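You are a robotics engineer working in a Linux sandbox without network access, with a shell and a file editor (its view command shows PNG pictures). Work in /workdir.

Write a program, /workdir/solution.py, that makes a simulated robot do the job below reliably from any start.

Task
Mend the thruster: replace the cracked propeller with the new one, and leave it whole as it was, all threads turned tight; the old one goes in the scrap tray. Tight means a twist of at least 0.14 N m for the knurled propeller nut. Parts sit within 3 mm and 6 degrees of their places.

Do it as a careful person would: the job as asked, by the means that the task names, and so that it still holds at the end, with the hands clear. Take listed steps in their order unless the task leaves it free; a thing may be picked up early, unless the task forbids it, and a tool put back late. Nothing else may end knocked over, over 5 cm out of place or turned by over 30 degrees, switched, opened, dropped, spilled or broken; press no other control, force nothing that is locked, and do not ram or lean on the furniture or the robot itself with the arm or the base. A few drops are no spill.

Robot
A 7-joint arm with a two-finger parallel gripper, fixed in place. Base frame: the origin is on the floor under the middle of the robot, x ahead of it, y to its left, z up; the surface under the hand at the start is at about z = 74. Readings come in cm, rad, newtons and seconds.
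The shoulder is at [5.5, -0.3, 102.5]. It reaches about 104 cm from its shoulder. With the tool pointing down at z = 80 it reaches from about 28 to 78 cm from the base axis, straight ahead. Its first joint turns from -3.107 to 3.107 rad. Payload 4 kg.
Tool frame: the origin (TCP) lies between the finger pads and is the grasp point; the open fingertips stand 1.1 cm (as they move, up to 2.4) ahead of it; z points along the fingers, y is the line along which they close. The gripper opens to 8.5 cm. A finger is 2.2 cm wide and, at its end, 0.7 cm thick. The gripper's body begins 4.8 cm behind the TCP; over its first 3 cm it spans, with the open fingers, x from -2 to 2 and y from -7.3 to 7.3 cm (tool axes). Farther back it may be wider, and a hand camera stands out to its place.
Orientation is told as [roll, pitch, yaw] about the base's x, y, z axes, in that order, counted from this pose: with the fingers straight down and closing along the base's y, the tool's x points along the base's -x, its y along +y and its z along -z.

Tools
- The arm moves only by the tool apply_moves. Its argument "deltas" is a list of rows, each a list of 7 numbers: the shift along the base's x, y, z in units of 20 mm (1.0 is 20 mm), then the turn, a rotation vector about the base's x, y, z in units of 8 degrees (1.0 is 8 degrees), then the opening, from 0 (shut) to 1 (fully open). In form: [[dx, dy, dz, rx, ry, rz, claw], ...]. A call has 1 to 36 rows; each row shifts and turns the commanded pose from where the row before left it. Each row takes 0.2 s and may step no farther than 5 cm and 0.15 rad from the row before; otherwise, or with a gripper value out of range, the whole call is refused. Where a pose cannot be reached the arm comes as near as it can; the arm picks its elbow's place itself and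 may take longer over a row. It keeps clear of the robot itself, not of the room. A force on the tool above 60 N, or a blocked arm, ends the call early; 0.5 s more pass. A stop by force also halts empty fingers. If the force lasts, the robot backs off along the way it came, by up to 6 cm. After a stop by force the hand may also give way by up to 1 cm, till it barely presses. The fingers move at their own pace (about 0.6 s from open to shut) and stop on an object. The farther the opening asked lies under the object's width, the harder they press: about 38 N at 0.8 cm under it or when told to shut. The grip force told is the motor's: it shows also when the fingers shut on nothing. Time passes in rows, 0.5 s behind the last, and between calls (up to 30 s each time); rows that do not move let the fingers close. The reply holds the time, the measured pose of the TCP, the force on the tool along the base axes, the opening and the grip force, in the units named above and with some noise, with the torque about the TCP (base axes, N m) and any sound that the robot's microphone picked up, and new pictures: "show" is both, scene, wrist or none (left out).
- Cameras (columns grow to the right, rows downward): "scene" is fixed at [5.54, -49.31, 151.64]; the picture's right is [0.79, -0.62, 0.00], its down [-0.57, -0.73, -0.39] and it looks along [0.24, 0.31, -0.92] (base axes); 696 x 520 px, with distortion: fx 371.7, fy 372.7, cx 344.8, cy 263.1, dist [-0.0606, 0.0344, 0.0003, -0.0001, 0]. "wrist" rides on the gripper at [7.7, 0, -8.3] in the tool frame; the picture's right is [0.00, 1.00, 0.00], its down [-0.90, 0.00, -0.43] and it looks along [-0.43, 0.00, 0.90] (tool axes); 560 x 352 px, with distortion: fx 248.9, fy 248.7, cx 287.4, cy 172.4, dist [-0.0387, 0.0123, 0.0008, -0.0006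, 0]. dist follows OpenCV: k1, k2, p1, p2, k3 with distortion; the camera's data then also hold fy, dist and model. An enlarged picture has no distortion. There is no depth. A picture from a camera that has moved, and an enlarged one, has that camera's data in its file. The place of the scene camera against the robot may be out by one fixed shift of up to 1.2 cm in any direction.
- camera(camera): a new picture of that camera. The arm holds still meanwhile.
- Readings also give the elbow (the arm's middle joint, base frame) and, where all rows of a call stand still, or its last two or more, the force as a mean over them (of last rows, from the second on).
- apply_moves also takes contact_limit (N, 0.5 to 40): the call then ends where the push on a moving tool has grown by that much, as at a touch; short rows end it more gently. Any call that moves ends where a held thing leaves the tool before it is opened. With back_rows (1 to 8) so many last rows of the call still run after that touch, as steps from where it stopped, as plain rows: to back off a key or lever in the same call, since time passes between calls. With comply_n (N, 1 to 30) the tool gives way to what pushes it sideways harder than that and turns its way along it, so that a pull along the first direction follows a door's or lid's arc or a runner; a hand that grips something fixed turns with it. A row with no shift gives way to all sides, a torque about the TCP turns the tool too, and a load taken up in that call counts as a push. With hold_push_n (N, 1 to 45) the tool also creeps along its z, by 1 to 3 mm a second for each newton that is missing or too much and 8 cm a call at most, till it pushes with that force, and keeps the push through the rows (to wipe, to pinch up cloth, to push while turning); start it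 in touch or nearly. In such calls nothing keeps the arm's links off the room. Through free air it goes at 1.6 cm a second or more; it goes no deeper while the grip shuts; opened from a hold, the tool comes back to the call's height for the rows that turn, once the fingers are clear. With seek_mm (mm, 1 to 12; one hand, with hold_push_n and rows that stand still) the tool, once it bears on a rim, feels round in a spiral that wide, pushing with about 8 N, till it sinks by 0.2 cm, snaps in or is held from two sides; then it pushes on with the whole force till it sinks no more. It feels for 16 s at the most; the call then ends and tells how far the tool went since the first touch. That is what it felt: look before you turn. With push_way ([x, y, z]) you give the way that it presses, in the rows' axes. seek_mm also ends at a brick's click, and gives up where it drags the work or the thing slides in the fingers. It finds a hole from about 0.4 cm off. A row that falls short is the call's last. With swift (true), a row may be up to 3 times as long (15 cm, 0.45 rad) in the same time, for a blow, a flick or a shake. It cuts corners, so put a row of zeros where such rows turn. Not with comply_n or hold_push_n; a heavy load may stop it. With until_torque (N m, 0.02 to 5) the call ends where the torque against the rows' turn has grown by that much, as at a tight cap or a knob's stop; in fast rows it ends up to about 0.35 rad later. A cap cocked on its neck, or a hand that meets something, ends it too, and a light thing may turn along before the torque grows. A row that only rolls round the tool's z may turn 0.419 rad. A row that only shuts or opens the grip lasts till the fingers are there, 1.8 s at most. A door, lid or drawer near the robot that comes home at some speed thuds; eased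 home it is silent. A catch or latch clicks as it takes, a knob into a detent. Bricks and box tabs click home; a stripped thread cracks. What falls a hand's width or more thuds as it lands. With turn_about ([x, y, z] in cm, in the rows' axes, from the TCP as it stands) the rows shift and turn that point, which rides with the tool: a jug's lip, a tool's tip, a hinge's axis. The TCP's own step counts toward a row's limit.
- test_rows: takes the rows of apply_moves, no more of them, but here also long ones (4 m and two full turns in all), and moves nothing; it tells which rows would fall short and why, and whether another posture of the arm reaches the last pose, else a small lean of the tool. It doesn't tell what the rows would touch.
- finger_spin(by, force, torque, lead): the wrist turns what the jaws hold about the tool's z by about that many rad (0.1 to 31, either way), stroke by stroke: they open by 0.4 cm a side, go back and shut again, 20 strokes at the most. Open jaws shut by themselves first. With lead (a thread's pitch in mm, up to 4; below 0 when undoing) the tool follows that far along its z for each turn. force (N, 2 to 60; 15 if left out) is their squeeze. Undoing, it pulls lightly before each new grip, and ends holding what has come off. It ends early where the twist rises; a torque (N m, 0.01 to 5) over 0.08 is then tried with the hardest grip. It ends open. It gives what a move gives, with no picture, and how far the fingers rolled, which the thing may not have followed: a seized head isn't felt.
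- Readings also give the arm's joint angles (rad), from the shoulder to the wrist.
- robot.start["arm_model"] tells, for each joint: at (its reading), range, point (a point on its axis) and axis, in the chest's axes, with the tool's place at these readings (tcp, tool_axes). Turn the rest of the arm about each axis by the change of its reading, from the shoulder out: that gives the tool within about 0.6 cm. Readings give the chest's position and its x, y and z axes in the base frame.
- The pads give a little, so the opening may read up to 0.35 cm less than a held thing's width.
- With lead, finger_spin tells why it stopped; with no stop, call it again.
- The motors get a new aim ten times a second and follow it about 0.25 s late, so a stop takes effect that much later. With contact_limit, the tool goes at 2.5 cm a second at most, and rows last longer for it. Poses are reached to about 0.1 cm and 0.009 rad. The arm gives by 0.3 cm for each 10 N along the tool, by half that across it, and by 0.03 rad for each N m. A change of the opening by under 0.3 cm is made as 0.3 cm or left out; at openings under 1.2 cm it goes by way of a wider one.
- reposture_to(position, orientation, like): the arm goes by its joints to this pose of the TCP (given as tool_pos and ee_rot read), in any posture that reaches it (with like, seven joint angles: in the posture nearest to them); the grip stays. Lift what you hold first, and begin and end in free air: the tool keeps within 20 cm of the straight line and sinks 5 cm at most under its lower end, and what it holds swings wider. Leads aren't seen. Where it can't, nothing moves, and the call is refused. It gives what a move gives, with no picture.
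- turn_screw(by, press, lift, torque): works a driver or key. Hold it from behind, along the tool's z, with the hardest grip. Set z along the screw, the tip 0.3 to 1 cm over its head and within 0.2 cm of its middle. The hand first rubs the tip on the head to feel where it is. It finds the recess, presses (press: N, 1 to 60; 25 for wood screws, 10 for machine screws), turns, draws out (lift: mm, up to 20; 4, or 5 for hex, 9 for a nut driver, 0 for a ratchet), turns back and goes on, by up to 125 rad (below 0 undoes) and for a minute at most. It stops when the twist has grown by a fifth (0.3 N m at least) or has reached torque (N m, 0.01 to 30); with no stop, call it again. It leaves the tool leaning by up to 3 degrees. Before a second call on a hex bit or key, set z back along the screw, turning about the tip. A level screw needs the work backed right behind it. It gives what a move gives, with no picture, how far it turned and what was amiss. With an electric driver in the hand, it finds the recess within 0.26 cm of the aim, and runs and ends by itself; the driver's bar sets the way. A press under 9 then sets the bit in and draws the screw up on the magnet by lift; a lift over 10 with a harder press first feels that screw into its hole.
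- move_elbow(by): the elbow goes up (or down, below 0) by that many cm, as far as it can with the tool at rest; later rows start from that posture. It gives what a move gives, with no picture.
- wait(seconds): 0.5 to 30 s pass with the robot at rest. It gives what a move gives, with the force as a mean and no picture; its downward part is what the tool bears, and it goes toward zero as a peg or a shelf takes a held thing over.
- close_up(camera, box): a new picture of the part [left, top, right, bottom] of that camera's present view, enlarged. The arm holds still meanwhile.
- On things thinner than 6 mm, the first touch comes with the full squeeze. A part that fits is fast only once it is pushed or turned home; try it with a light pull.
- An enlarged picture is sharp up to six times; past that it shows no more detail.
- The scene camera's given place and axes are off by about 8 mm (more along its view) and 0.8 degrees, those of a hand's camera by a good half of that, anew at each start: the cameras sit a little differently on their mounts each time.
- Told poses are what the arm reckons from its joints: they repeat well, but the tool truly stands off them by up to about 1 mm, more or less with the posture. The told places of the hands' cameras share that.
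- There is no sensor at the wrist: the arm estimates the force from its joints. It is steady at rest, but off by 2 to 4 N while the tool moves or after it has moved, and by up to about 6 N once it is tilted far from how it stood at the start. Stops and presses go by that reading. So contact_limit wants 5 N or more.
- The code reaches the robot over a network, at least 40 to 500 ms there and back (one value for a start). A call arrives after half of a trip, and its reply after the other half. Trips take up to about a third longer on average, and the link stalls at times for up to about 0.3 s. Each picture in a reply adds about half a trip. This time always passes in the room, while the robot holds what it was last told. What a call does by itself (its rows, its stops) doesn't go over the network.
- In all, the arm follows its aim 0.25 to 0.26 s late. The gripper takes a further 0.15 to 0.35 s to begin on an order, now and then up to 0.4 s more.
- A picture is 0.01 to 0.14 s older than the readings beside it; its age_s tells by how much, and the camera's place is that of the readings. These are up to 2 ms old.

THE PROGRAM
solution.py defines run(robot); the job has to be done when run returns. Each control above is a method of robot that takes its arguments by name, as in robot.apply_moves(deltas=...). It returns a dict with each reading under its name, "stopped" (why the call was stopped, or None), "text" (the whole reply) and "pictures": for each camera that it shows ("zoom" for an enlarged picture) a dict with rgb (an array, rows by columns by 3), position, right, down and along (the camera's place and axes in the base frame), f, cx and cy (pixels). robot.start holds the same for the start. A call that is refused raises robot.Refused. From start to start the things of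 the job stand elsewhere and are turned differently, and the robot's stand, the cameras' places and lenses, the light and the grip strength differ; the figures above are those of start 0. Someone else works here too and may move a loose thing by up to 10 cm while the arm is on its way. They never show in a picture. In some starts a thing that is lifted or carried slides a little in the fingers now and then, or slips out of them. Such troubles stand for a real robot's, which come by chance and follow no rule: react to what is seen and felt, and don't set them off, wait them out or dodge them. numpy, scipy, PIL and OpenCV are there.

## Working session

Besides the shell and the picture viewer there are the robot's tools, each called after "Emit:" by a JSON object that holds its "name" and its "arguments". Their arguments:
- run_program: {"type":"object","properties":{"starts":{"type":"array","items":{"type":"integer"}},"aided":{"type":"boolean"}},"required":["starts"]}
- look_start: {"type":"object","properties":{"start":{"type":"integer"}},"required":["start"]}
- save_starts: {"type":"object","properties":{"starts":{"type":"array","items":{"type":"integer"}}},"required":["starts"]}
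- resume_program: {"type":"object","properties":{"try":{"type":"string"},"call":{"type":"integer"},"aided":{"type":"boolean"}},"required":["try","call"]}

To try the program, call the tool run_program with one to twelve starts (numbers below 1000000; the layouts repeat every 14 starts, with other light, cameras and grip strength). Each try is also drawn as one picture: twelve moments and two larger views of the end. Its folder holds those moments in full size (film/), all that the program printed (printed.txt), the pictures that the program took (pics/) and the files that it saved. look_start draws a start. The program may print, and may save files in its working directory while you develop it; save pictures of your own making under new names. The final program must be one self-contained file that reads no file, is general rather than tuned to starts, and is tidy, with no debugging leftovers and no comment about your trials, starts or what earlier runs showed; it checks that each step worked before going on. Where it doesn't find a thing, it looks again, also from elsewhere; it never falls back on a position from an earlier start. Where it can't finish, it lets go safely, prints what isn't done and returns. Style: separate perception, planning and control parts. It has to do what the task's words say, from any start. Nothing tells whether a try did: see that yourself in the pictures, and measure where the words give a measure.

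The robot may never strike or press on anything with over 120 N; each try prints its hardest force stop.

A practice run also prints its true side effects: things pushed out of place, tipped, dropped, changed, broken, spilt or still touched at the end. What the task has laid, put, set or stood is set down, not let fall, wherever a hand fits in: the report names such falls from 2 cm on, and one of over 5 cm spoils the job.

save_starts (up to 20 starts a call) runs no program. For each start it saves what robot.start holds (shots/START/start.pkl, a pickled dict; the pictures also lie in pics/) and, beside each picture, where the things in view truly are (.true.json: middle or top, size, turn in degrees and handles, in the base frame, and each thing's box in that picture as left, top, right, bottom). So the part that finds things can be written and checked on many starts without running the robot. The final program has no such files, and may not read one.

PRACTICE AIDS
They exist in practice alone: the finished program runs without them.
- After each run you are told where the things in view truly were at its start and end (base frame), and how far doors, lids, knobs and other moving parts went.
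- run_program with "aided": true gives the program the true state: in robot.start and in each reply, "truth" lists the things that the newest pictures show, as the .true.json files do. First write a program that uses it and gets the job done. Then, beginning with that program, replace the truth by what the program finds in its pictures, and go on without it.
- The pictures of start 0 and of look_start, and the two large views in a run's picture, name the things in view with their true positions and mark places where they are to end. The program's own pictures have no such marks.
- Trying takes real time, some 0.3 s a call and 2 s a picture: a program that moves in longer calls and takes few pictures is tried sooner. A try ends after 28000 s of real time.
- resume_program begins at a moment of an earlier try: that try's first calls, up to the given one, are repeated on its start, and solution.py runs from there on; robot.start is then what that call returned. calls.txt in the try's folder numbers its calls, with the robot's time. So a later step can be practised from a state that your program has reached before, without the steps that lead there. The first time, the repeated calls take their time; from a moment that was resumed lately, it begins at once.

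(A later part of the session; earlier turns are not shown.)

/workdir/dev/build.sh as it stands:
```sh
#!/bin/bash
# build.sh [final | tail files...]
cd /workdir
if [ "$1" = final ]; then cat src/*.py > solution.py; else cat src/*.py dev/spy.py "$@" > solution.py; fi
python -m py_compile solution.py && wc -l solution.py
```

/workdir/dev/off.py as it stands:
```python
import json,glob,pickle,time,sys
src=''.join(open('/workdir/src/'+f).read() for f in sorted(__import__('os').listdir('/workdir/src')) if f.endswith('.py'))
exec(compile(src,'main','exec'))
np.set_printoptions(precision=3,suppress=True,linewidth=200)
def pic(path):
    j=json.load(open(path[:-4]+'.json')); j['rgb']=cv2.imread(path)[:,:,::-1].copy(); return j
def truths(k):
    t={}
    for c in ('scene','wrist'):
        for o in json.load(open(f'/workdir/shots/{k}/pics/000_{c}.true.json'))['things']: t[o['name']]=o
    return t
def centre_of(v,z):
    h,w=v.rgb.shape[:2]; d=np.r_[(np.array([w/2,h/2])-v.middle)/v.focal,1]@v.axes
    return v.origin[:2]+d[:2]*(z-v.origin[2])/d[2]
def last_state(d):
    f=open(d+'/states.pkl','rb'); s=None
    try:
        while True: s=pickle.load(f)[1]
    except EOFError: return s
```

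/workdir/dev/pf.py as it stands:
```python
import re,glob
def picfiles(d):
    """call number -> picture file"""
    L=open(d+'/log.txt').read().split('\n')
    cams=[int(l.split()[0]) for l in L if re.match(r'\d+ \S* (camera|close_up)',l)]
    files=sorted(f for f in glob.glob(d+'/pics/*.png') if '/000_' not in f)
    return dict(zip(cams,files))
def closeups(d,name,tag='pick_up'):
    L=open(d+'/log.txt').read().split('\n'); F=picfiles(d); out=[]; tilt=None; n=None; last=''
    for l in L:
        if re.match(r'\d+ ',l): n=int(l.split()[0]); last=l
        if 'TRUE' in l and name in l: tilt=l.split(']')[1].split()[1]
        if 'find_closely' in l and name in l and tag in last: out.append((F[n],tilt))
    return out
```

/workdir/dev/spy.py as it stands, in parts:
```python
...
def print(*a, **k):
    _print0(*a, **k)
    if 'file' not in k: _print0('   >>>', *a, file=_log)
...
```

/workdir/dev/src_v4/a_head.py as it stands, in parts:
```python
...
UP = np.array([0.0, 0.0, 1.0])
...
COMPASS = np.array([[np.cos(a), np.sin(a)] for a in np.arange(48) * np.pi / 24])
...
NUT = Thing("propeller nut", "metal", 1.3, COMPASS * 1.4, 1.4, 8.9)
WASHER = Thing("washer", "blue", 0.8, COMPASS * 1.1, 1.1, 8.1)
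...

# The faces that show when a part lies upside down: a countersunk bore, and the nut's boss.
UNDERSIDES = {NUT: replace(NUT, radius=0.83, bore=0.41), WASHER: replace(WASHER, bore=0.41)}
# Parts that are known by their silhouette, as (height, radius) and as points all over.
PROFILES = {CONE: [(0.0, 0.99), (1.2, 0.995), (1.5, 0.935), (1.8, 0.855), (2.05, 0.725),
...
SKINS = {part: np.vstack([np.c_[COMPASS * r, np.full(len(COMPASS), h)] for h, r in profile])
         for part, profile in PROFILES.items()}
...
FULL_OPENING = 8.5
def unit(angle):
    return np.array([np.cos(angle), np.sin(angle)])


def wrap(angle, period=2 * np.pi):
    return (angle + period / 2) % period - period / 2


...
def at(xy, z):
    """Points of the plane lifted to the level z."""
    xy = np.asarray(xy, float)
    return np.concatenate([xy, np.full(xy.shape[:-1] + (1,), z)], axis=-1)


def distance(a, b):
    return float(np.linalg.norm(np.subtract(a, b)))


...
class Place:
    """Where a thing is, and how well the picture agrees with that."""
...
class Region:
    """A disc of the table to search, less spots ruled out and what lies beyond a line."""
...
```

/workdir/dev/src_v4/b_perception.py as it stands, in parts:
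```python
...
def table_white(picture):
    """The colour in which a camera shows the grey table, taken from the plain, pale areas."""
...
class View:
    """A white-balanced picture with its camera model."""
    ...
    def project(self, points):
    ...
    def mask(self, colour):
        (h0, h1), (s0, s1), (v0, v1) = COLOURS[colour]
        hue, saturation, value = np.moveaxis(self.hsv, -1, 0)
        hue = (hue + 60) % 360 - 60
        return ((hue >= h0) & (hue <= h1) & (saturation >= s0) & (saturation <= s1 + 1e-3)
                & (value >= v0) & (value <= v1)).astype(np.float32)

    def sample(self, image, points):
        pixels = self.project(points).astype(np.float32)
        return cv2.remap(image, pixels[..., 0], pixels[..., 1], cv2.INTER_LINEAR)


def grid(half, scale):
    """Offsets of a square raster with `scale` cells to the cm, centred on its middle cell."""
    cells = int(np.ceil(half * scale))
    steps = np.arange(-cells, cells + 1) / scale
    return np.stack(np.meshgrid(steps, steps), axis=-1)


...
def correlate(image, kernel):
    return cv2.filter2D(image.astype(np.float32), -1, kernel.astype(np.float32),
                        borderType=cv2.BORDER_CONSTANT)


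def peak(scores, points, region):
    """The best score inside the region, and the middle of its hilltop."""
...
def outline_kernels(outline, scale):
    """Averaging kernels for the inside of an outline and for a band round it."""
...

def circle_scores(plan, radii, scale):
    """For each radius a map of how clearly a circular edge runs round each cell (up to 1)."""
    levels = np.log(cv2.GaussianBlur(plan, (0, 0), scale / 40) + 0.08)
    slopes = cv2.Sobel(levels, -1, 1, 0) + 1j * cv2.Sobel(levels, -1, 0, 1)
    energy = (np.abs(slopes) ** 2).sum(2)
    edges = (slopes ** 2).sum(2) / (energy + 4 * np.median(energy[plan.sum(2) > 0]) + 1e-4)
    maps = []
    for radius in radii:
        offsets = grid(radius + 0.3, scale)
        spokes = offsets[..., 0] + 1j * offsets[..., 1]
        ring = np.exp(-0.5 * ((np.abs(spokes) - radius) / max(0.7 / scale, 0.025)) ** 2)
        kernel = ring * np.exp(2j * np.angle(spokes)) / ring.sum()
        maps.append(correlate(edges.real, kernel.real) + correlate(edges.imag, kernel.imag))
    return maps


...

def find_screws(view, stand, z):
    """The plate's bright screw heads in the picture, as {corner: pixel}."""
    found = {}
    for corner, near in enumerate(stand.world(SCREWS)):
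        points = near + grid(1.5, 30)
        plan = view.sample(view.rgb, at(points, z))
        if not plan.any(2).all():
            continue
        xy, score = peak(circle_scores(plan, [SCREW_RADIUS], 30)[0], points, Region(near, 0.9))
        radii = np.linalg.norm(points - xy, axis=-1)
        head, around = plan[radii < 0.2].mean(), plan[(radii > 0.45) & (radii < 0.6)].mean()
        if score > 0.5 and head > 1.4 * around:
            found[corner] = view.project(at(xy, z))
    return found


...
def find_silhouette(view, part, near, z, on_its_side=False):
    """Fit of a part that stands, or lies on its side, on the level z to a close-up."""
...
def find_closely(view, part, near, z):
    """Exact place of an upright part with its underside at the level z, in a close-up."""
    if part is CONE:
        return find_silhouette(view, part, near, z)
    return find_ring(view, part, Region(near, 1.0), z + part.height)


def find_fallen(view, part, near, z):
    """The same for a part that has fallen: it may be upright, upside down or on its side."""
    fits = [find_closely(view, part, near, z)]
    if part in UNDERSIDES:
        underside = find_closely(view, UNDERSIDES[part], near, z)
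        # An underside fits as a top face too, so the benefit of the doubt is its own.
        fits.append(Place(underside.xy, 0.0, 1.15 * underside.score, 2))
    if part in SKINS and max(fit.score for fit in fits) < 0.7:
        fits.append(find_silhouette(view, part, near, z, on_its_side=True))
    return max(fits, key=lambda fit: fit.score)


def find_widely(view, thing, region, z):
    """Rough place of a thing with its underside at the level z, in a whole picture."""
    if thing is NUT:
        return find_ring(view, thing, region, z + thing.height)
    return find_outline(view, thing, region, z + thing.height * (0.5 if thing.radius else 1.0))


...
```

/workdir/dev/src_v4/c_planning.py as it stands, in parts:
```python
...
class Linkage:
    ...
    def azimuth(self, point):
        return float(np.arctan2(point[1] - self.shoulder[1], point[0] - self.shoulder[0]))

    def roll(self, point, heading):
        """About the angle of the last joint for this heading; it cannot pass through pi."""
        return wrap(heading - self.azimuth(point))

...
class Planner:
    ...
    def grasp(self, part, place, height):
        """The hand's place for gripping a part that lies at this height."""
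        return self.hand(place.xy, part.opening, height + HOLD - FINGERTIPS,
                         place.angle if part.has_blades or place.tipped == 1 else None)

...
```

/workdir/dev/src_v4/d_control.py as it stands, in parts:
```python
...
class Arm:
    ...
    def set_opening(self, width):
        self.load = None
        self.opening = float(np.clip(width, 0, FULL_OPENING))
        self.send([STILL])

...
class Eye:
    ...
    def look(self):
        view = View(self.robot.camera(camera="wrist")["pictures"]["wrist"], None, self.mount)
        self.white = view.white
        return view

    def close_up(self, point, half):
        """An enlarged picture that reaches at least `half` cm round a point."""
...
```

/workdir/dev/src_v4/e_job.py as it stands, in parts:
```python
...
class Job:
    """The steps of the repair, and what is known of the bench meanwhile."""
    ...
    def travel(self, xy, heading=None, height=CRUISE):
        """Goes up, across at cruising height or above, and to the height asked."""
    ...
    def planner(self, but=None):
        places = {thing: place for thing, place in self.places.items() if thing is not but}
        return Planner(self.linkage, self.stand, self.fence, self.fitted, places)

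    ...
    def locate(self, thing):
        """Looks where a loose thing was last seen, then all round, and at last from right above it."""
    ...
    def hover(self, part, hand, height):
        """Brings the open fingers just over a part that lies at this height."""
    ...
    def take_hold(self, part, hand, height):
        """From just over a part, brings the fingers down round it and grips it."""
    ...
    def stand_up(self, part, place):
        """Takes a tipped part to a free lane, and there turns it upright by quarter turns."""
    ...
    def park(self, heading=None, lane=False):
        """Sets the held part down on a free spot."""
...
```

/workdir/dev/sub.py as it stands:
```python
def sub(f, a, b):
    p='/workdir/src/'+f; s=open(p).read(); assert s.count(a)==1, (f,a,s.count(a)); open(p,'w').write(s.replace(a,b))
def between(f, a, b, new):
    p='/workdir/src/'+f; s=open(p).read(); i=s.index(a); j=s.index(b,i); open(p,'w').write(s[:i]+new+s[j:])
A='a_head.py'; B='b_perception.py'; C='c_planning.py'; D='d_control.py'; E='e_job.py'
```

View /tmp/m.png

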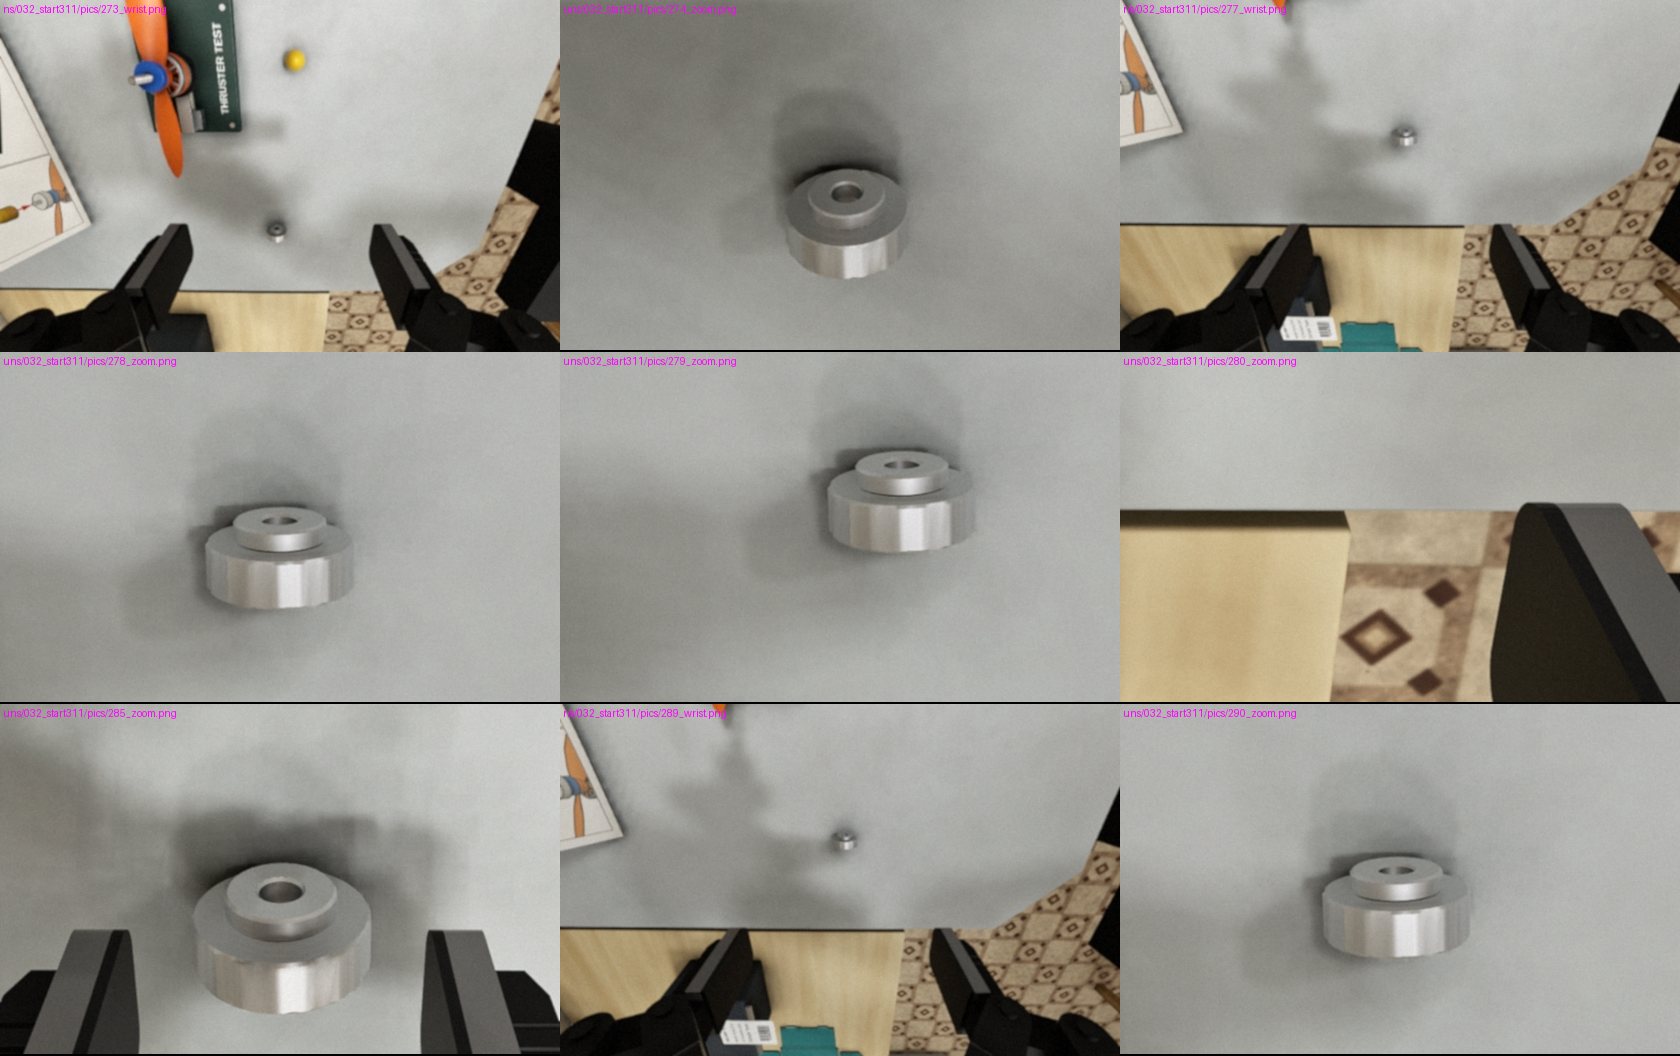

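```bash
cd /workdir; python - <<'P'
import sys; sys.path.insert(0,'dev')
from sub import *
sub(B,'''def circle_scores(plan, radii, scale):
    """For each radius a map of how clearly a circular edge runs round each cell (up to 1)."""
    levels = np.log(cv2.GaussianBlur(plan, (0, 0), scale / 40) + 0.08)
    slopes = cv2.Sobel(levels, -1, 1, 0) + 1j * cv2.Sobel(levels, -1, 0, 1)
    energy = (np.abs(slopes) ** 2).sum(2)
    edges = (slopes ** 2).sum(2) / (energy + 4 * np.median(energy[plan.sum(2) > 0]) + 1e-4)
    maps = []
    for radius in radii:
        offsets = grid(radius + 0.3, scale)
        spokes = offsets[..., 0] + 1j * offsets[..., 1]
        ring = np.exp(-0.5 * ((np.abs(spokes) - radius) / max(0.7 / scale, 0.025)) ** 2)
        kernel = ring * np.exp(2j * np.angle(spokes)) / ring.sum()
        maps.append(correlate(edges.real, kernel.real) + correlate(edges.imag, kernel.imag))
    return maps
''','''def edge_map(plan, scale):
    """Edges as complex numbers: the size (up to 1) tells how clear, the angle twice which way."""
    levels = np.log(cv2.GaussianBlur(plan, (0, 0), scale / 40) + 0.08)
    slopes = cv2.Sobel(levels, -1, 1, 0) + 1j * cv2.Sobel(levels, -1, 0, 1)
    energy = (np.abs(slopes) ** 2).sum(2)
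    return (slopes ** 2).sum(2) / (energy + 4 * np.median(energy[plan.sum(2) > 0]) + 1e-4)


def match_edges(edges, kernel):
    """A map of how well the edges agree with those of the kernel (up to 1)."""
    return (correlate(edges.real, kernel.real) + correlate(edges.imag, kernel.imag)) / np.abs(kernel).sum()


def circle_scores(plan, radii, scale):
    """For each radius a map of how clearly a circular edge runs round each cell."""
    edges, maps = edge_map(plan, scale), []
    for radius in radii:
        spokes = grid(radius + 0.3, scale) @ [1, 1j]
        ring = np.exp(-0.5 * ((np.abs(spokes) - radius) / max(0.7 / scale, 0.025)) ** 2)
        maps.append(match_edges(edges, ring * np.exp(2j * np.angle(spokes))))
    return maps
''')
sub(B,'''def find_screws(view, stand, z):
''','''def nut_strokes(sight):
    """The nut's edges that show from this direction, as strokes from and to, in its own axes."""
    rings = [at(COMPASS * radius, height) for height, radius in NUT_EDGES]
    flank = at(NUT.radius * unit(np.arctan2(sight[1], sight[0]) + np.pi / 2), 0)
    flanks = [side * flank + np.outer(np.linspace(BOSS_HEIGHT, NUT.height, 8), UP) for side in (-1, 1)]
    strokes = np.vstack([np.stack([ring, np.roll(ring, 1, axis=0)], axis=1) for ring in rings]
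                        + [np.stack([line[1:], line[:-1]], axis=1) for line in flanks])
    rays = strokes.mean(1)[:, None] + np.outer(np.linspace(0.1, 3.0, 30), sight)
    girth = np.where(rays[..., 2] < BOSS_HEIGHT + 0.01, BOSS_RADIUS, NUT.radius)
    inside = ((np.linalg.norm(rays[..., :2], axis=-1) < girth - 0.02)
              & (np.abs(rays[..., 2] - NUT.height / 2) < NUT.height / 2 - 0.01))
    return strokes[~inside.any(1)] - (BOSS_HEIGHT + NUT.height) / 2 * UP


def find_nut_on_rim(view, region, z):
    """Best fit of the nut's edges where it stands on its rim on the level z."""
    scale = 30 if region.radius < 2 else 10
    points = region.middle + grid(region.radius + 3.0, scale)
    plan = view.sample(view.rgb, at(points, z + NUT.radius))
    if not plan.any():
        return Place(region.middle)
    edges = edge_map(plan, scale)
    sight = view.origin - at(region.middle, z + NUT.radius)
    fits = []
    for angle in np.arange(0, 2 * np.pi, 3 / scale):
        axes = np.array([at(unit(angle + np.pi / 2), 0), UP, at(unit(angle), 0)])
        strokes = nut_strokes(axes @ sight / np.linalg.norm(sight)) @ axes
        flat = sight[:2] + (strokes[..., :2] - sight[:2]) * sight[2] / (sight[2] - strokes[..., 2:])
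        ways = (flat[:, 1] - flat[:, 0]) @ [1j, -1]
        kernel = np.zeros((6 * scale + 1,) * 2, complex)
        for share in (0.17, 0.5, 0.83):
            cells = np.round((share * flat[:, 0] + (1 - share) * flat[:, 1] + 3) * scale).astype(int)
            np.add.at(kernel, tuple(cells.clip(0, 6 * scale).T[::-1]), ways ** 2 / (np.abs(ways) + 1e-6))
        xy, score = peak(match_edges(edges, kernel), points, region)
        fits.append(Place(xy, angle, score, 1))
    return max(fits, key=lambda fit: fit.score)


def find_screws(view, stand, z):
''')
sub(A,'''# The faces that show when a part lies upside down: a countersunk bore, and the nut's boss.
UNDERSIDES = {NUT: replace(NUT, radius=0.83, bore=0.41), WASHER: replace(WASHER, bore=0.41)}
''','''BOSS_RADIUS, BOSS_HEIGHT = 0.83, 0.4    # under the nut's knurled body
# The faces that show when a part lies upside down: a countersunk bore, and the nut's boss.
UNDERSIDES = {NUT: replace(NUT, radius=BOSS_RADIUS, bore=0.41), WASHER: replace(WASHER, bore=0.41)}
# The nut's round edges, as (height, radius).
NUT_EDGES = [(0.0, UNDERSIDES[NUT].bore), (0.0, BOSS_RADIUS), (BOSS_HEIGHT, BOSS_RADIUS),
             (BOSS_HEIGHT, NUT.radius), (NUT.height, NUT.radius), (NUT.height, NUT.bore)]
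''')
P
cat > /tmp/t1.py <<'P'
exec(open('/workdir/dev/off.py').read())
d='/workdir/runs/032_start311/pics/'
white=table_white(pic(d+'277_wrist.png'))
for f in ['274_zoom','278_zoom','279_zoom','285_zoom','290_zoom','291_zoom','296_zoom','300_zoom','306_zoom','280_zoom','257_zoom']:
    v=View(pic(d+f+'.png'),white); near=centre_of(v,74.8); t=time.time()
    r=find_nut_on_rim(v,Region(near,1.8),74.0); t=time.time()-t
    print(f,near,r,'ring',round(find_closely(v,NUT,near,74).score,2),round(find_closely(v,UNDERSIDES[NUT],near,74).score,2),round(t,2))
for f in ['273_wrist','277_wrist','289_wrist','295_wrist','299_wrist']:
    v=View(pic(d+f+'.png')); near=centre_of(v,74.8); t=time.time()
    r=find_nut_on_rim(v,Region(near,18),74.0); t=time.time()-t
    print(f,near,r,find_widely(v,NUT,Region(near,18),74),round(t,2))
P
python /tmp/t1.py
```

```text
274_zoom [60.438 -0.156] Place(xy=array([60.253,  0.68 ]), angle=np.float64(1.6), score=0.7564329403808416, tipped=1) ring 0.54 0.54 1.08
278_zoom [60.287  0.109] Place(xy=array([60.286,  0.642]), angle=np.float64(1.6), score=0.7634610095617335, tipped=1) ring 0.39 0.29 1.13
279_zoom [61.503  1.241] Place(xy=array([60.245,  0.578]), angle=np.float64(1.6), score=0.6628824889930874, tipped=1) ring 0.38 0.35 1.05
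285_zoom [60.347 -0.052] Place(xy=array([60.293,  0.648]), angle=np.float64(1.6), score=0.6405008581005907, tipped=1) ring 0.33 0.44 1.1
290_zoom [60.221  0.167] Place(xy=array([60.282,  0.647]), angle=np.float64(1.6), score=0.7226464621337819, tipped=1) ring 0.4 0.29 1.08
291_zoom [61.382  1.366] Place(xy=array([60.233,  0.566]), angle=np.float64(1.6), score=0.6815098519316491, tipped=1) ring 0.39 0.34 1.05
296_zoom [60.437 -0.271] Place(xy=array([60.273,  0.656]), angle=np.float64(1.6), score=0.6854715727118188, tipped=1) ring 0.53 0.51 1.04
300_zoom [60.25  0.16] Place(xy=array([60.273,  0.672]), angle=np.float64(1.6), score=0.7390143628913164, tipped=1) ring 0.39 0.28 1.03
306_zoom [60.381 -0.137] Place(xy=array([60.301,  0.644]), angle=np.float64(1.6), score=0.628126029481887, tipped=1) ring 0.34 0.45 1.06
280_zoom [50.872 13.628] Place(xy=array([49.911, 14.107]), angle=np.float64(4.6000000000000005), score=0.24642697001045627, tipped=1) ring 0.2 0.15 1.08
257_zoom [ 58.766 -13.163] Place(xy=array([ 58.754, -13.206]), angle=np.float64(4.7), score=0.4581049934628117, tipped=1) ring 0.9 0.22 1.02
273_wrist [59.702 -7.605] Place(xy=array([ 64.502, -17.301]), angle=np.float64(0.0), score=0.8426765393567858, tipped=1) Place(xy=array([60.269, -0.021]), angle=0.0, score=0.8310148965220792, tipped=0) 0.69
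277_wrist [60.85   5.765] Place(xy=array([74.033, 14.549]), angle=np.float64(0.0), score=0.7713235543400485, tipped=1) Place(xy=array([51.221, 16.515]), angle=0.0, score=0.5810423397547472, tipped=0) 0.69
289_wrist [60.848  5.778] Place(xy=array([74.044, 14.607]), angle=np.float64(0.0), score=0.7874689652887567, tipped=1) Place(xy=array([51.181, 16.572]), angle=0.0, score=0.5887291154384542, tipped=0) 0.72
295_wrist [60.81  -4.228] Place(xy=array([ 64.51 , -17.806]), angle=np.float64(0.0), score=0.8081281210649521, tipped=1) Place(xy=array([60.276, -0.145]), angle=0.0, score=0.8032871619264008, tipped=0) 0.75
299_wrist [60.82   5.719] Place(xy=array([49.166, 15.852]), angle=np.float64(0.0), score=0.7490722192025996, tipped=1) Place(xy=array([51.154, 16.553]), angle=0.0, score=0.6096621340126391, tipped=0) 0.72
```

```bash
cd /workdir; python - <<'P'
import sys; sys.path.insert(0,'dev')
from sub import *
sub(B,'''def find_screws(view, stand, z):
''','''def find_speck(view, part, region, z):
    """Best fit of a small part in any pose, at the level z: edges all over it, and none round it."""
    points = region.middle + grid(region.radius + part.radius + 1.5, 10)
    plan = view.sample(view.rgb, at(points, z))
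    if not plan.any():
        return Place(region.middle)
    edges = np.abs(edge_map(plan, 10)) ** 2
    coloured = view.sample(view.mask(part.colour), at(points, z))
    inside, band = outline_kernels(part.outline, 10)[0], outline_kernels(1.4 * part.outline, 10)[1]
    xy, score = peak(correlate(edges * coloured, inside) - correlate(edges, band), points, region)
    return Place(xy, 0.0, score)


def find_screws(view, stand, z):
''')
sub(B,'''    if part in SKINS and max(fit.score for fit in fits) < 0.7:
        fits.append(find_silhouette(view, part, near, z, on_its_side=True))
''','''    if not part.has_blades and max(fit.score for fit in fits) < 0.7:
        fits.append(find_nut_on_rim(view, Region(near, 1.8), z) if part is NUT
                    else find_silhouette(view, part, near, z, on_its_side=True))
''')
P
cat > dev/x_rim.py <<'P'

def _steps(self):
    def tip():
        arm = self.arm; rng = np.random.default_rng(int(abs(self.stand.xy[0]) * 1000))
        p = self.locate(NUT)
        self.stand_up(NUT, replace(p, tipped=1, angle=self.stand.angle)); self.fallen.add(NUT)
        xy = self.places[NUT].xy; az = self.linkage.azimuth(xy)
        arm.set_opening(FULL_OPENING)
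        for roll in np.linspace(-2.8, 2.8, 9):
            for off, h in ((rng.uniform(-8, 8, 2), 20), (np.zeros(2), 20), (np.zeros(2), 5.8)):
                self.travel(xy + off, az + roll, h)
                if h > 10: self.eye.look()
                self.eye.close_up(at(xy + rng.uniform(-.5, .5, 2), self.table + 0.8), 2.8)
        p = self.locate(NUT); print('rim', p)
        hand = self.planner(NUT).grasp(NUT, p, 0.0); self.hover(NUT, hand, 0.0); self.take_hold(NUT, hand, 0.0)
        self.park(az + rng.uniform(-2.5, 2.5))
    s = _steps0(self)
    return s[:4] + [('nut rim', tip)] + s[4:]
_steps0 = Job.steps
Job.steps = _steps
P
dev/build.sh dev/x_rim.py
```

```text
1503 solution.py
```

Emit:
{"name": "run_program", "arguments": {"starts": [2,5,12,13], "aided": true}}

```text
start 2: the program ran to its end; ended at 1051 s after 466 calls; force stops 0; side effects: none; picture: runs/033_start2/film.png
truly, at the start (base frame, cm): new propeller middle [38.2, 47.5, 74.5], turned 88.0 degrees; blue clamp washer middle [55.7, 41.6, 82.5], turned -45.0 degrees; knurled propeller nut middle [55.7, 41.6, 83.6], turned -45.0 degrees; yellow spinner cone middle [55.7, 41.6, 85.6], turned -45.0 degrees; cracked propeller middle [55.7, 41.6, 81.5], turned -45.0 degrees; scrap tray top [58.1, 23.8, 74.4], turned 17.0 degrees
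truly, at the end (base frame, cm): new propeller middle [55.7, 41.6, 81.5], turned 135.0 degrees; blue clamp washer middle [55.8, 41.6, 82.5], turned -45.0 degrees; knurled propeller nut middle [55.7, 41.6, 83.6], turned 158.0 degrees; yellow spinner cone middle [55.7, 41.6, 85.6], turned -45.0 degrees; cracked propeller middle [58.2, 23.8, 74.9], turned 17.0 degrees; scrap tray top [58.1, 23.8, 74.4], turned 17.0 degrees; scrap tray middle [58.1, 23.8, 75.2], turned 17.0 degrees; blue rubber damper middle [74.5, 12.9, 75.3], turned -45.0 degrees; blue rubber damper middle [78.7, 17.2, 75.3], turned -45.0 degrees; thruster leaflet middle [71.1, 65.1, 87.3], turned -40.0 degrees
truly, parts that move: teal mailer right inner wall turns from 90 (shut) to 0 (open) degrees: 0 at the start, 0 to 0 on the way, 0 at the end
Done: find the thruster
Done: take the cone off
Done: unscrew the nut
Done: take the washer off
rim Place(xy=array([35.871, 29.683]), angle=np.float64(2.4000000000000004), score=0.6249929699729277, tipped=1)
Done: nut rim
Done: scrap the cracked propeller
Done: fit the new propeller
Done: put the washer back
The propeller nut: it is no longer there; looking again
Done: tighten the nut
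Done: put the cone back

start 5: the program ran to its end; ended at 1120 s after 492 calls; force stops 0; side effects: none; picture: runs/033_start5/film.png
truly, at the start (base frame, cm): new propeller middle [26.7, -64.8, 74.5], turned 81.0 degrees; knurled propeller nut middle [10.0, -58.8, 83.6], turned 180.0 degrees; yellow spinner cone middle [10.0, -58.8, 85.6], turned -180.0 degrees; cracked propeller middle [10.0, -58.8, 81.5], turned 180.0 degrees; scrap tray top [-0.8, -58.0, 74.4], turned -91.0 degrees; blue rubber damper middle [-23.5, -51.8, 75.3], turned -180.0 degrees; blue rubber damper middle [-29.5, -51.8, 75.3], turned 180.0 degrees; blue rubber damper middle [-23.5, -57.8, 75.3], turned -180.0 degrees; scrap tray middle [-0.8, -58.0, 75.2], turned -91.0 degrees; blue rubber damper middle [-29.5, -57.8, 75.3], turned 180.0 degrees
truly, at the end (base frame, cm): new propeller middle [10.0, -58.8, 81.5], turned 0.0 degrees; blue clamp washer middle [10.0, -58.8, 82.5], turned -180.0 degrees; knurled propeller nut middle [10.0, -58.8, 83.6], turned 112.0 degrees; yellow spinner cone middle [10.0, -58.8, 85.6], turned -180.0 degrees; cracked propeller middle [-0.7, -58.2, 74.9], turned 89.0 degrees; scrap tray top [-0.8, -58.0, 74.4], turned -91.0 degrees; scrap tray middle [-0.8, -58.0, 75.2], turned -91.0 degrees; blue rubber damper middle [-23.5, -51.8, 75.3], turned -180.0 degrees; blue rubber damper middle [-23.5, -57.8, 75.3], turned -180.0 degrees; thruster leaflet middle [13.9, -86.0, 87.3], turned 178.0 degrees
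Done: find the thruster
Done: take the cone off
Done: unscrew the nut
Done: take the washer off
rim Place(xy=array([  7.782, -35.813]), angle=np.float64(3.1), score=0.630778772656689, tipped=1)
Done: nut rim
Done: scrap the cracked propeller
The new propeller: it left the fingers; looking again
Done: fit the new propeller
Done: put the washer back
The propeller nut: it sits badly in the fingers; looking again
Done: tighten the nut
Done: put the cone back

start 12: the program ran to its end; ended at 1138 s after 447 calls; force stops 0; side effects: none; picture: runs/033_start12/film.png
truly, at the start (base frame, cm): new propeller middle [27.9, -44.9, 74.5], turned 58.0 degrees; blue clamp washer middle [34.5, -55.7, 82.5], turned -135.0 degrees; knurled propeller nut middle [34.5, -55.7, 83.6], turned -135.0 degrees; yellow spinner cone middle [34.5, -55.7, 85.6], turned -135.0 degrees; cracked propeller middle [34.5, -55.7, 81.5], turned -135.0 degrees; scrap tray top [17.5, -62.9, 74.4], turned -40.0 degrees; scrap tray middle [17.5, -62.9, 75.2], turned -40.0 degrees
truly, at the end (base frame, cm): new propeller middle [34.5, -55.8, 81.5], turned 44.0 degrees; blue clamp washer middle [34.5, -55.8, 82.5], turned -135.0 degrees; knurled propeller nut middle [34.5, -55.7, 83.6], turned 22.0 degrees; yellow spinner cone middle [34.5, -55.7, 85.6], turned -135.0 degrees; cracked propeller middle [17.6, -63.2, 74.9], turned -40.0 degrees; scrap tray top [17.5, -62.9, 74.4], turned -40.0 degrees; scrap tray middle [17.5, -62.9, 75.2], turned -40.0 degrees; blue rubber damper middle [5.9, -74.5, 75.3], turned -135.0 degrees; blue rubber damper middle [10.1, -78.7, 75.3], turned -135.0 degrees; thruster leaflet middle [49.5, -79.1, 87.3], turned -134.0 degrees
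Done: find the thruster
Done: take the cone off
Done: unscrew the nut
Done: take the washer off
rim Place(xy=array([ 12.281, -35.319]), angle=np.float64(0.8), score=0.7321970636163949, tipped=1)
Done: nut rim
Done: scrap the cracked propeller
Done: fit the new propeller
Done: put the washer back
Done: tighten the nut
Done: put the cone back

start 13: the program ran to its end; ended at 1044 s after 454 calls; force stops 0; side effects: none; picture: runs/033_start13/film.png
truly, at the start (base frame, cm): new propeller middle [53.8, -42.6, 74.5], turned 8.0 degrees; blue clamp washer middle [38.0, -52.2, 82.5], turned -135.0 degrees; knurled propeller nut middle [38.0, -52.2, 83.6], turned -135.0 degrees; yellow spinner cone middle [38.0, -52.2, 85.6], turned -135.0 degrees; cracked propeller middle [38.0, -52.2, 81.5], turned -135.0 degrees; scrap tray top [28.8, -63.0, 74.4], turned -15.0 degrees; scrap tray middle [28.8, -63.0, 75.2], turned -15.0 degrees
truly, at the end (base frame, cm): new propeller middle [38.1, -52.2, 81.5], turned 45.0 degrees; blue clamp washer middle [38.0, -52.2, 82.5], turned -135.0 degrees; knurled propeller nut middle [38.0, -52.2, 83.6], turned -157.0 degrees; yellow spinner cone middle [38.0, -52.2, 85.6], turned -135.0 degrees; cracked propeller middle [29.0, -63.2, 74.9], turned -16.0 degrees; scrap tray top [28.9, -63.0, 74.4], turned -15.0 degrees; scrap tray middle [28.9, -63.0, 75.2], turned -15.0 degrees; blue rubber damper middle [9.4, -70.9, 75.3], turned -135.0 degrees; blue rubber damper middle [13.6, -75.2, 75.3], turned -135.0 degrees; thruster leaflet middle [61.1, -67.1, 87.3], turned -129.0 degrees
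truly, parts that move: teal mailer right inner wall turns from 90 (shut) to 0 (open) degrees: 0 at the start, 0 to 0 on the way, 0 at the end; teal mailer right wall top turns from 90 (shut) to 0 (open) degrees: 0 at the start, 0 to 0 on the way, 0 at the end
Done: find the thruster
Done: take the cone off
Done: unscrew the nut
Done: take the washer off
rim Place(xy=array([ 29.014, -40.452]), angle=np.float64(0.8), score=0.7376350821775438, tipped=1)
Done: nut rim
Done: scrap the cracked propeller
Done: fit the new propeller
Done: put the washer back
Done: tighten the nut
Done: put the cone back
```

```bash
cd /workdir; cat > /tmp/t2.py <<'P'
exec(open('/workdir/dev/off.py').read()); exec(open('/workdir/dev/pf.py').read())
import re
rng=np.random.default_rng(0)
for s in sys.argv[1:]:
    d=f'/workdir/runs/033_start{s}'; F=picfiles(d); st=last_state(d); L=open(d+'/log.txt').read().split('\n')
    true=None; items=[]; cur=None
    for l in L:
        if re.match(r'\d+ ',l):
            if cur: items.append((*cur,true))
            cur=(int(l.split()[0]),'wide' if ' camera' in l else 'zoom') if re.match(r'\d+ (look|close_up)<tip',l) else None
        if 'TRUE knurled' in l: true=np.array(eval(l[l.index('['):l.index(']')+1]))
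    white=None; print('==',s,items[0][2], 'stand',st['stand'][1])
    out=[]
    for n,kind,t in items:
        if kind=='wide':
            v=View(pic(F[n]),None,st['mount']); white=v.white; near=centre_of(v,74.8); R=Region(t[:2]+rng.uniform(-5,5,2),18,Place(*st['fence']))
            a=find_speck(v,NUT,R,75.2); b=find_widely(v,NUT,R,74)
            R.ruled_out+= [t[:2]]+[t[:2]+1.5*unit(k) for k in range(6)]; c=find_speck(v,NUT,R,75.2)
            out.append(f'\nW speck {a.score:.2f}/{distance(a.xy,t[:2]):.1f} next {c.score:.2f} ring {b.score:.2f}/{distance(b.xy,t[:2]):.1f}')
        else:
            v=View(pic(F[n]),white,st['mount']); near=t[:2]+rng.uniform(-.6,.6,2)
            r=find_nut_on_rim(v,Region(near,1.8),74); u=max(find_closely(v,NUT,near,74).score,1.15*find_closely(v,UNDERSIDES[NUT],near,74).score)
            out.append(f'| Z {r.score:.2f} d{distance(r.xy,t[:2]):.2f} a{wrap(r.angle-st["stand"][1]):.2f} ring {u:.2f}')
    print(' '.join(out))
P
python /tmp/t2.py 2 5 > /tmp/o1 & python /tmp/t2.py 12 13 > /tmp/o2; wait; cat /tmp/o1 /tmp/o2
```

```text
== 2 [36.  29.5 75.3] stand -0.7834031340693911

W speck 0.36/0.4 next 0.20 ring 0.41/5.5 | Z 0.76 d0.18 a-3.10 ring 0.33 
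W speck 0.68/0.4 next 0.21 ring 0.70/0.3 | Z 0.73 d0.21 a-3.10 ring 0.44 | Z 0.67 d0.21 a-3.10 ring 0.32 
W speck 0.70/0.4 next 0.28 ring 0.64/0.4 | Z 0.63 d0.23 a-3.10 ring 0.41 
W speck 0.56/0.2 next 0.24 ring 0.53/0.2 | Z 0.65 d0.20 a-3.10 ring 0.34 | Z 0.75 d0.17 a-3.10 ring 0.29 
W speck 0.72/0.4 next 0.27 ring 0.72/22.0 | Z 0.69 d0.22 a-3.10 ring 0.40 
W speck 0.49/0.0 next 0.32 ring 0.43/5.6 | Z 0.58 d0.22 a-3.10 ring 0.33 | Z 0.65 d0.14 a-3.10 ring 0.54 
W speck 0.67/0.4 next 0.21 ring 0.68/0.2 | Z 0.71 d0.25 a-3.10 ring 0.40 
W speck 0.49/0.4 next 0.27 ring 0.46/5.6 | Z 0.61 d0.23 a-3.10 ring 0.48 | Z 0.70 d0.21 a-3.10 ring 0.31 
W speck 0.63/0.6 next 0.23 ring 0.71/17.2 | Z 0.71 d0.25 a-3.10 ring 0.40 
W speck 0.49/0.4 next 0.22 ring 0.51/5.6 | Z 0.75 d0.25 a0.00 ring 0.40 | Z 0.61 d0.74 a3.08 ring 0.34 
W speck 0.66/0.9 next 0.32 ring 0.51/5.8 | Z 0.67 d0.27 a-3.10 ring 0.45 
W speck 0.70/0.7 next 0.21 ring 0.78/20.5 | Z 0.74 d0.26 a-3.10 ring 0.48 | Z 0.55 d0.28 a-3.10 ring 0.31 
W speck 0.74/0.5 next 0.25 ring 0.64/16.6 | Z 0.65 d0.24 a-3.10 ring 0.44 
W speck 0.65/0.6 next 0.27 ring 0.52/0.1 | Z 0.73 d0.25 a-3.10 ring 0.43 | Z 0.55 d0.34 a-3.10 ring 0.30 
W speck 0.53/0.2 next 0.24 ring 0.60/0.2 | Z 0.59 d0.26 a-3.10 ring 0.38 
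W speck 0.75/0.6 next 0.24 ring 0.53/18.4 | Z 0.71 d0.26 a-3.10 ring 0.38 | Z 0.50 d0.34 a3.08 ring 0.24 
W speck 0.53/0.7 next 0.27 ring 0.42/0.8 | Z 0.72 d0.26 a-3.10 ring 0.46 
W speck 0.33/0.8 next 0.23 ring 0.63/0.1 | Z 0.68 d0.23 a-3.10 ring 0.41 | Z 0.66 d0.25 a-3.10 ring 0.36
== 5 [  8.  -35.8  75.3] stand 0.0014578698107566273

W speck 0.57/0.3 next 0.23 ring 0.56/20.0 | Z 0.61 d0.26 a-0.00 ring 0.49 
W speck 0.59/0.2 next 0.20 ring 0.58/0.2 | Z 0.62 d0.26 a-0.00 ring 0.38 | Z 0.57 d0.34 a3.10 ring 0.36 
W speck 0.53/0.5 next 0.21 ring 0.52/0.1 | Z 0.47 d0.40 a-3.08 ring 0.44 
W speck 0.44/0.5 next 0.16 ring 0.51/0.9 | Z 0.57 d0.32 a-3.08 ring 0.42 | Z 0.65 d0.28 a-3.08 ring 0.28 
W speck 0.64/0.7 next 0.31 ring 0.39/20.1 | Z 0.64 d0.35 a3.10 ring 0.30 
W speck 0.62/0.5 next 0.20 ring 0.49/16.5 | Z 0.59 d0.32 a3.10 ring 0.40 | Z 0.54 d0.34 a3.10 ring 0.29 
W speck 0.67/0.6 next 0.26 ring 0.55/5.2 | Z 0.62 d0.52 a3.10 ring 0.50 
W speck 0.62/0.4 next 0.33 ring 0.49/0.6 | Z 0.59 d0.27 a3.10 ring 0.47 | Z 0.66 d0.26 a3.10 ring 0.32 
W speck 0.60/0.5 next 0.54 ring 0.82/5.2 | Z 0.69 d0.24 a3.10 ring 0.33 
W speck 0.63/0.4 next 0.24 ring 0.48/5.2 | Z 0.73 d0.33 a-3.08 ring 0.37 | Z 0.63 d0.29 a-3.08 ring 0.30 
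W speck 0.60/0.4 next 0.17 ring 0.50/5.2 | Z 0.64 d0.29 a-3.08 ring 0.44 
W speck 0.68/0.2 next 0.18 ring 0.48/12.3 | Z 0.64 d0.22 a3.10 ring 0.31 | Z 0.60 d0.20 a-3.08 ring 0.27 
W speck 0.67/0.4 next 0.20 ring 0.62/0.0 | Z 0.69 d0.14 a3.10 ring 0.36 
W speck 0.59/0.3 next 0.20 ring 0.51/0.2 | Z 0.64 d0.22 a-3.08 ring 0.39 | Z 0.64 d0.15 a-3.08 ring 0.49 
W speck 0.66/0.5 next 0.27 ring 0.57/0.2 | Z 0.76 d0.34 a3.10 ring 0.51 
W speck 0.71/0.2 next 0.21 ring 0.58/0.2 | Z 0.69 d0.20 a3.10 ring 0.41 | Z 0.68 d0.18 a3.10 ring 0.37 
W speck 0.52/0.3 next 0.17 ring 0.54/0.2 | Z 0.67 d0.22 a-0.00 ring 0.46 
W speck 0.41/0.4 next 0.23 ring 0.51/0.4 | Z 0.75 d0.25 a3.10 ring 0.31 | Z 0.70 d0.27 a3.10 ring 0.29
== 12 [ 12.1 -35.5  75.3] stand -2.353238648370446

W speck 0.51/0.6 next 0.20 ring 0.64/0.3 | Z 0.82 d0.34 a-3.13 ring 0.37 
W speck 0.34/1.6 next 0.26 ring 0.61/11.5 | Z 0.84 d0.31 a-3.13 ring 0.38 | Z 0.79 d0.24 a-3.13 ring 0.39 
W speck 0.61/0.4 next 0.26 ring 0.66/0.4 | Z 0.69 d0.28 a-3.13 ring 0.44 
W speck 0.56/0.4 next 0.24 ring 0.52/0.3 | Z 0.72 d0.26 a-3.13 ring 0.38 | Z 0.77 d0.23 a-3.13 ring 0.30 
W speck 0.65/0.3 next 0.31 ring 0.51/0.1 | Z 0.63 d0.24 a-3.13 ring 0.36 
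W speck 0.43/1.1 next 0.21 ring 0.55/0.2 | Z 0.66 d0.22 a-3.13 ring 0.32 | Z 0.63 d0.20 a-3.13 ring 0.45 
W speck 0.41/0.3 next 0.30 ring 0.57/12.3 | Z 0.67 d0.28 a-3.13 ring 0.32 
W speck 0.71/0.1 next 0.26 ring 0.55/0.1 | Z 0.69 d0.27 a-3.13 ring 0.38 | Z 0.65 d0.22 a3.05 ring 0.50 
W speck 0.57/0.2 next 0.27 ring 0.60/0.6 | Z 0.77 d0.20 a-3.13 ring 0.52 
W speck 0.60/0.2 next 0.24 ring 0.51/13.1 | Z 0.70 d0.30 a-3.13 ring 0.32 | Z 0.63 d0.25 a-3.13 ring 0.25 
W speck 0.58/0.6 next 0.12 ring 0.55/0.2 | Z 0.67 d0.32 a-3.13 ring 0.42 
W speck 0.61/0.4 next 0.21 ring 0.54/13.2 | Z 0.81 d0.33 a-3.13 ring 0.47 | Z 0.53 d0.38 a-3.13 ring 0.29 
W speck 0.61/0.6 next 0.25 ring 0.48/13.0 | Z 0.74 d0.60 a-3.13 ring 0.46 
W speck 0.66/0.6 next 0.35 ring 0.47/13.3 | Z 0.65 d0.33 a-3.13 ring 0.45 | Z 0.57 d0.31 a-3.13 ring 0.36 
W speck 0.55/0.8 next 0.22 ring 0.58/0.8 | Z 0.70 d0.38 a-3.13 ring 0.39 
W speck 0.49/0.7 next 0.20 ring 0.54/0.1 | Z 0.61 d0.33 a-3.13 ring 0.39 | Z 0.71 d0.30 a-3.13 ring 0.38 
W speck 0.50/1.0 next 0.21 ring 0.62/12.3 | Z 0.56 d0.38 a-3.13 ring 0.36 
W speck 0.66/0.6 next 0.17 ring 0.61/13.9 | Z 0.73 d0.33 a-3.13 ring 0.41 | Z 0.63 d0.37 a-3.13 ring 0.31
== 13 [ 28.8 -40.5  75.3] stand -2.354141445495688

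W speck 0.62/0.4 next 0.27 ring 0.57/0.3 | Z 0.80 d0.22 a-3.13 ring 0.42 
W speck 0.68/0.4 next 0.26 ring 0.63/12.9 | Z 0.89 d0.24 a-3.13 ring 0.41 | Z 0.86 d0.22 a-3.13 ring 0.38 
W speck 0.73/0.4 next 0.30 ring 0.57/0.4 | Z 0.79 d0.21 a-3.13 ring 0.41 
W speck 0.64/0.1 next 0.28 ring 0.56/0.5 | Z 0.64 d0.23 a-3.13 ring 0.34 | Z 0.78 d0.20 a-3.13 ring 0.34 
W speck 0.77/0.4 next 0.38 ring 0.62/5.0 | Z 0.70 d0.26 a-3.13 ring 0.40 
W speck 0.63/0.2 next 0.31 ring 0.58/12.9 | Z 0.67 d0.25 a-3.13 ring 0.39 | Z 0.64 d0.19 a-3.13 ring 0.52 
W speck 0.63/0.1 next 0.26 ring 0.51/0.6 | Z 0.73 d0.23 a-3.13 ring 0.46 
W speck 0.71/0.5 next 0.38 ring 0.55/4.8 | Z 0.64 d0.25 a-3.13 ring 0.40 | Z 0.73 d0.27 a-3.13 ring 0.44 
W speck 0.64/0.3 next 0.35 ring 0.66/5.2 | Z 0.70 d0.29 a-3.13 ring 0.42 
W speck 0.71/0.4 next 0.66 ring 0.76/9.7 | Z 0.69 d0.74 a3.05 ring 0.50 | Z 0.70 d0.26 a-3.13 ring 0.31 
W speck 0.44/13.5 next 0.44 ring 0.55/12.9 | Z 0.70 d0.27 a-3.13 ring 0.30 
W speck 0.74/0.6 next 0.35 ring 0.49/9.6 | Z 0.62 d0.33 a-3.13 ring 0.45 | Z 0.69 d0.29 a-3.13 ring 0.49 
W speck 0.66/0.5 next 0.36 ring 0.81/9.7 | Z 0.80 d0.44 a-3.13 ring 0.44 
W speck 0.70/0.7 next 0.37 ring 0.39/4.9 | Z 0.73 d0.29 a-3.13 ring 0.39 | Z 0.62 d0.33 a-3.13 ring 0.24 
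W speck 0.61/0.6 next 0.32 ring 0.48/0.7 | Z 0.75 d0.30 a-3.13 ring 0.37 
W speck 0.69/0.6 next 0.33 ring 0.47/12.9 | Z 0.76 d0.29 a-3.13 ring 0.40 | Z 0.72 d0.30 a-3.13 ring 0.33 
W speck 0.33/0.8 next 0.18 ring 0.53/0.3 | Z 0.83 d0.23 a-3.13 ring 0.35 
W speck 0.49/0.5 next 0.30 ring 0.45/0.3 | Z 0.72 d0.24 a-3.13 ring 0.36 | Z 0.78 d0.26 a-3.13 ring 0.35
```

```bash
cd /workdir; cat > /tmp/t3.py <<'P'
exec(open('/workdir/dev/off.py').read()); exec(open('/workdir/dev/pf.py').read())
import re
for d in sorted(glob.glob('/workdir/runs/024_start*')+glob.glob('/workdir/runs/030_start*')):
    F=picfiles(d); st=last_state(d); L=open(d+'/log.txt').read().split('\n'); true=None; n=None; out=[]; done=set()
    for l in L:
        if re.match(r'\d+ ',l): n=int(l.split()[0])
        if 'TRUE knurled' in l: true=np.array(eval(l[l.index('['):l.index(']')+1]))
        if "find_widely ['propeller nut']" in l and n not in done and true is not None and len(out)<9:
            done.add(n); v=View(pic(F[n]),None,st['mount']); R=Region(true[:2],18,Place(*st['fence']))
            px=v.project(true)
            if not(0<px[0]<560 and 0<px[1]<352): continue
            a=find_speck(v,NUT,R,true[2]+0.35); b=find_widely(v,NUT,R,true[2]-0.65)
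            out.append(f'z{true[2]:.1f} {a.score:.2f}/{distance(a.xy,true[:2]):.1f} r{b.score:.2f}/{distance(b.xy,true[:2]):.1f}')
    print(d[-12:],' | '.join(out))
P
python /tmp/t3.py
```

```text
024_start100 z74.6 0.36/11.4 r0.96/0.2
024_start101 z74.6 0.39/1.1 r0.98/0.1
024_start102 z74.6 0.37/1.2 r0.98/0.2
024_start103 z74.6 0.44/1.6 r0.98/0.1
024_start104 z74.6 0.35/0.6 r0.96/0.2
024_start105 z74.6 0.35/7.9 r0.96/0.1 | z74.6 0.43/1.3 r0.67/0.1 | z74.6 0.14/1.9 r0.09/16.0 | z74.6 0.05/3.4 r0.11/14.8 | z74.6 0.26/1.2 r0.26/1.7 | z74.6 0.42/1.4 r0.71/0.0 | z74.6 0.29/1.3 r0.25/17.9 | z74.6 0.50/2.0 r0.77/0.0 | z74.6 0.14/5.0 r0.19/18.0
024_start106 z74.6 0.32/0.8 r0.96/0.0
024_start107 z74.6 0.34/12.7 r0.98/0.2
024_start108 z74.6 0.43/1.1 r0.97/0.1
024_start109 z74.6 0.45/1.7 r0.98/0.0
024_start110 z74.6 0.44/1.7 r0.97/0.1
024_start111 z74.6 0.40/1.0 r0.98/0.0
s/030_start0 z74.6 0.33/1.4 r0.97/0.0 | z74.6 0.41/1.8 r0.96/0.1
s/030_start1 
s/030_start2 z74.6 0.33/11.9 r0.96/0.1 | z74.6 0.44/1.1 r0.75/0.2 | z74.6 0.40/11.5 r0.98/0.2
s/030_start3 z74.6 0.56/0.9 r0.91/0.0 | z74.6 0.45/1.3 r0.87/0.0 | z74.6 0.59/0.8 r0.84/0.0 | z74.6 0.45/0.8 r0.90/0.1 | z74.6 0.31/1.7 r0.95/0.0 | z74.6 0.37/1.5 r0.93/0.1 | z74.6 0.38/1.5 r0.93/0.1
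s/030_start4 z74.6 0.43/1.4 r0.98/0.1 | z74.6 0.37/0.8 r0.96/0.1
s/030_start5 z74.6 0.40/1.3 r0.98/0.2 | z74.6 0.41/0.7 r0.97/0.1 | z74.6 0.50/0.8 r0.94/0.1 | z74.6 0.38/1.0 r0.98/0.1
s/030_start6 z74.6 0.32/1.7 r0.96/0.1 | z74.6 0.40/1.7 r0.96/0.0
s/030_start7 z74.6 0.38/1.5 r0.96/0.1 | z74.6 0.47/1.0 r0.98/0.1 | z74.6 0.44/1.4 r0.93/0.1 | z74.6 0.40/2.7 r0.98/0.1
```

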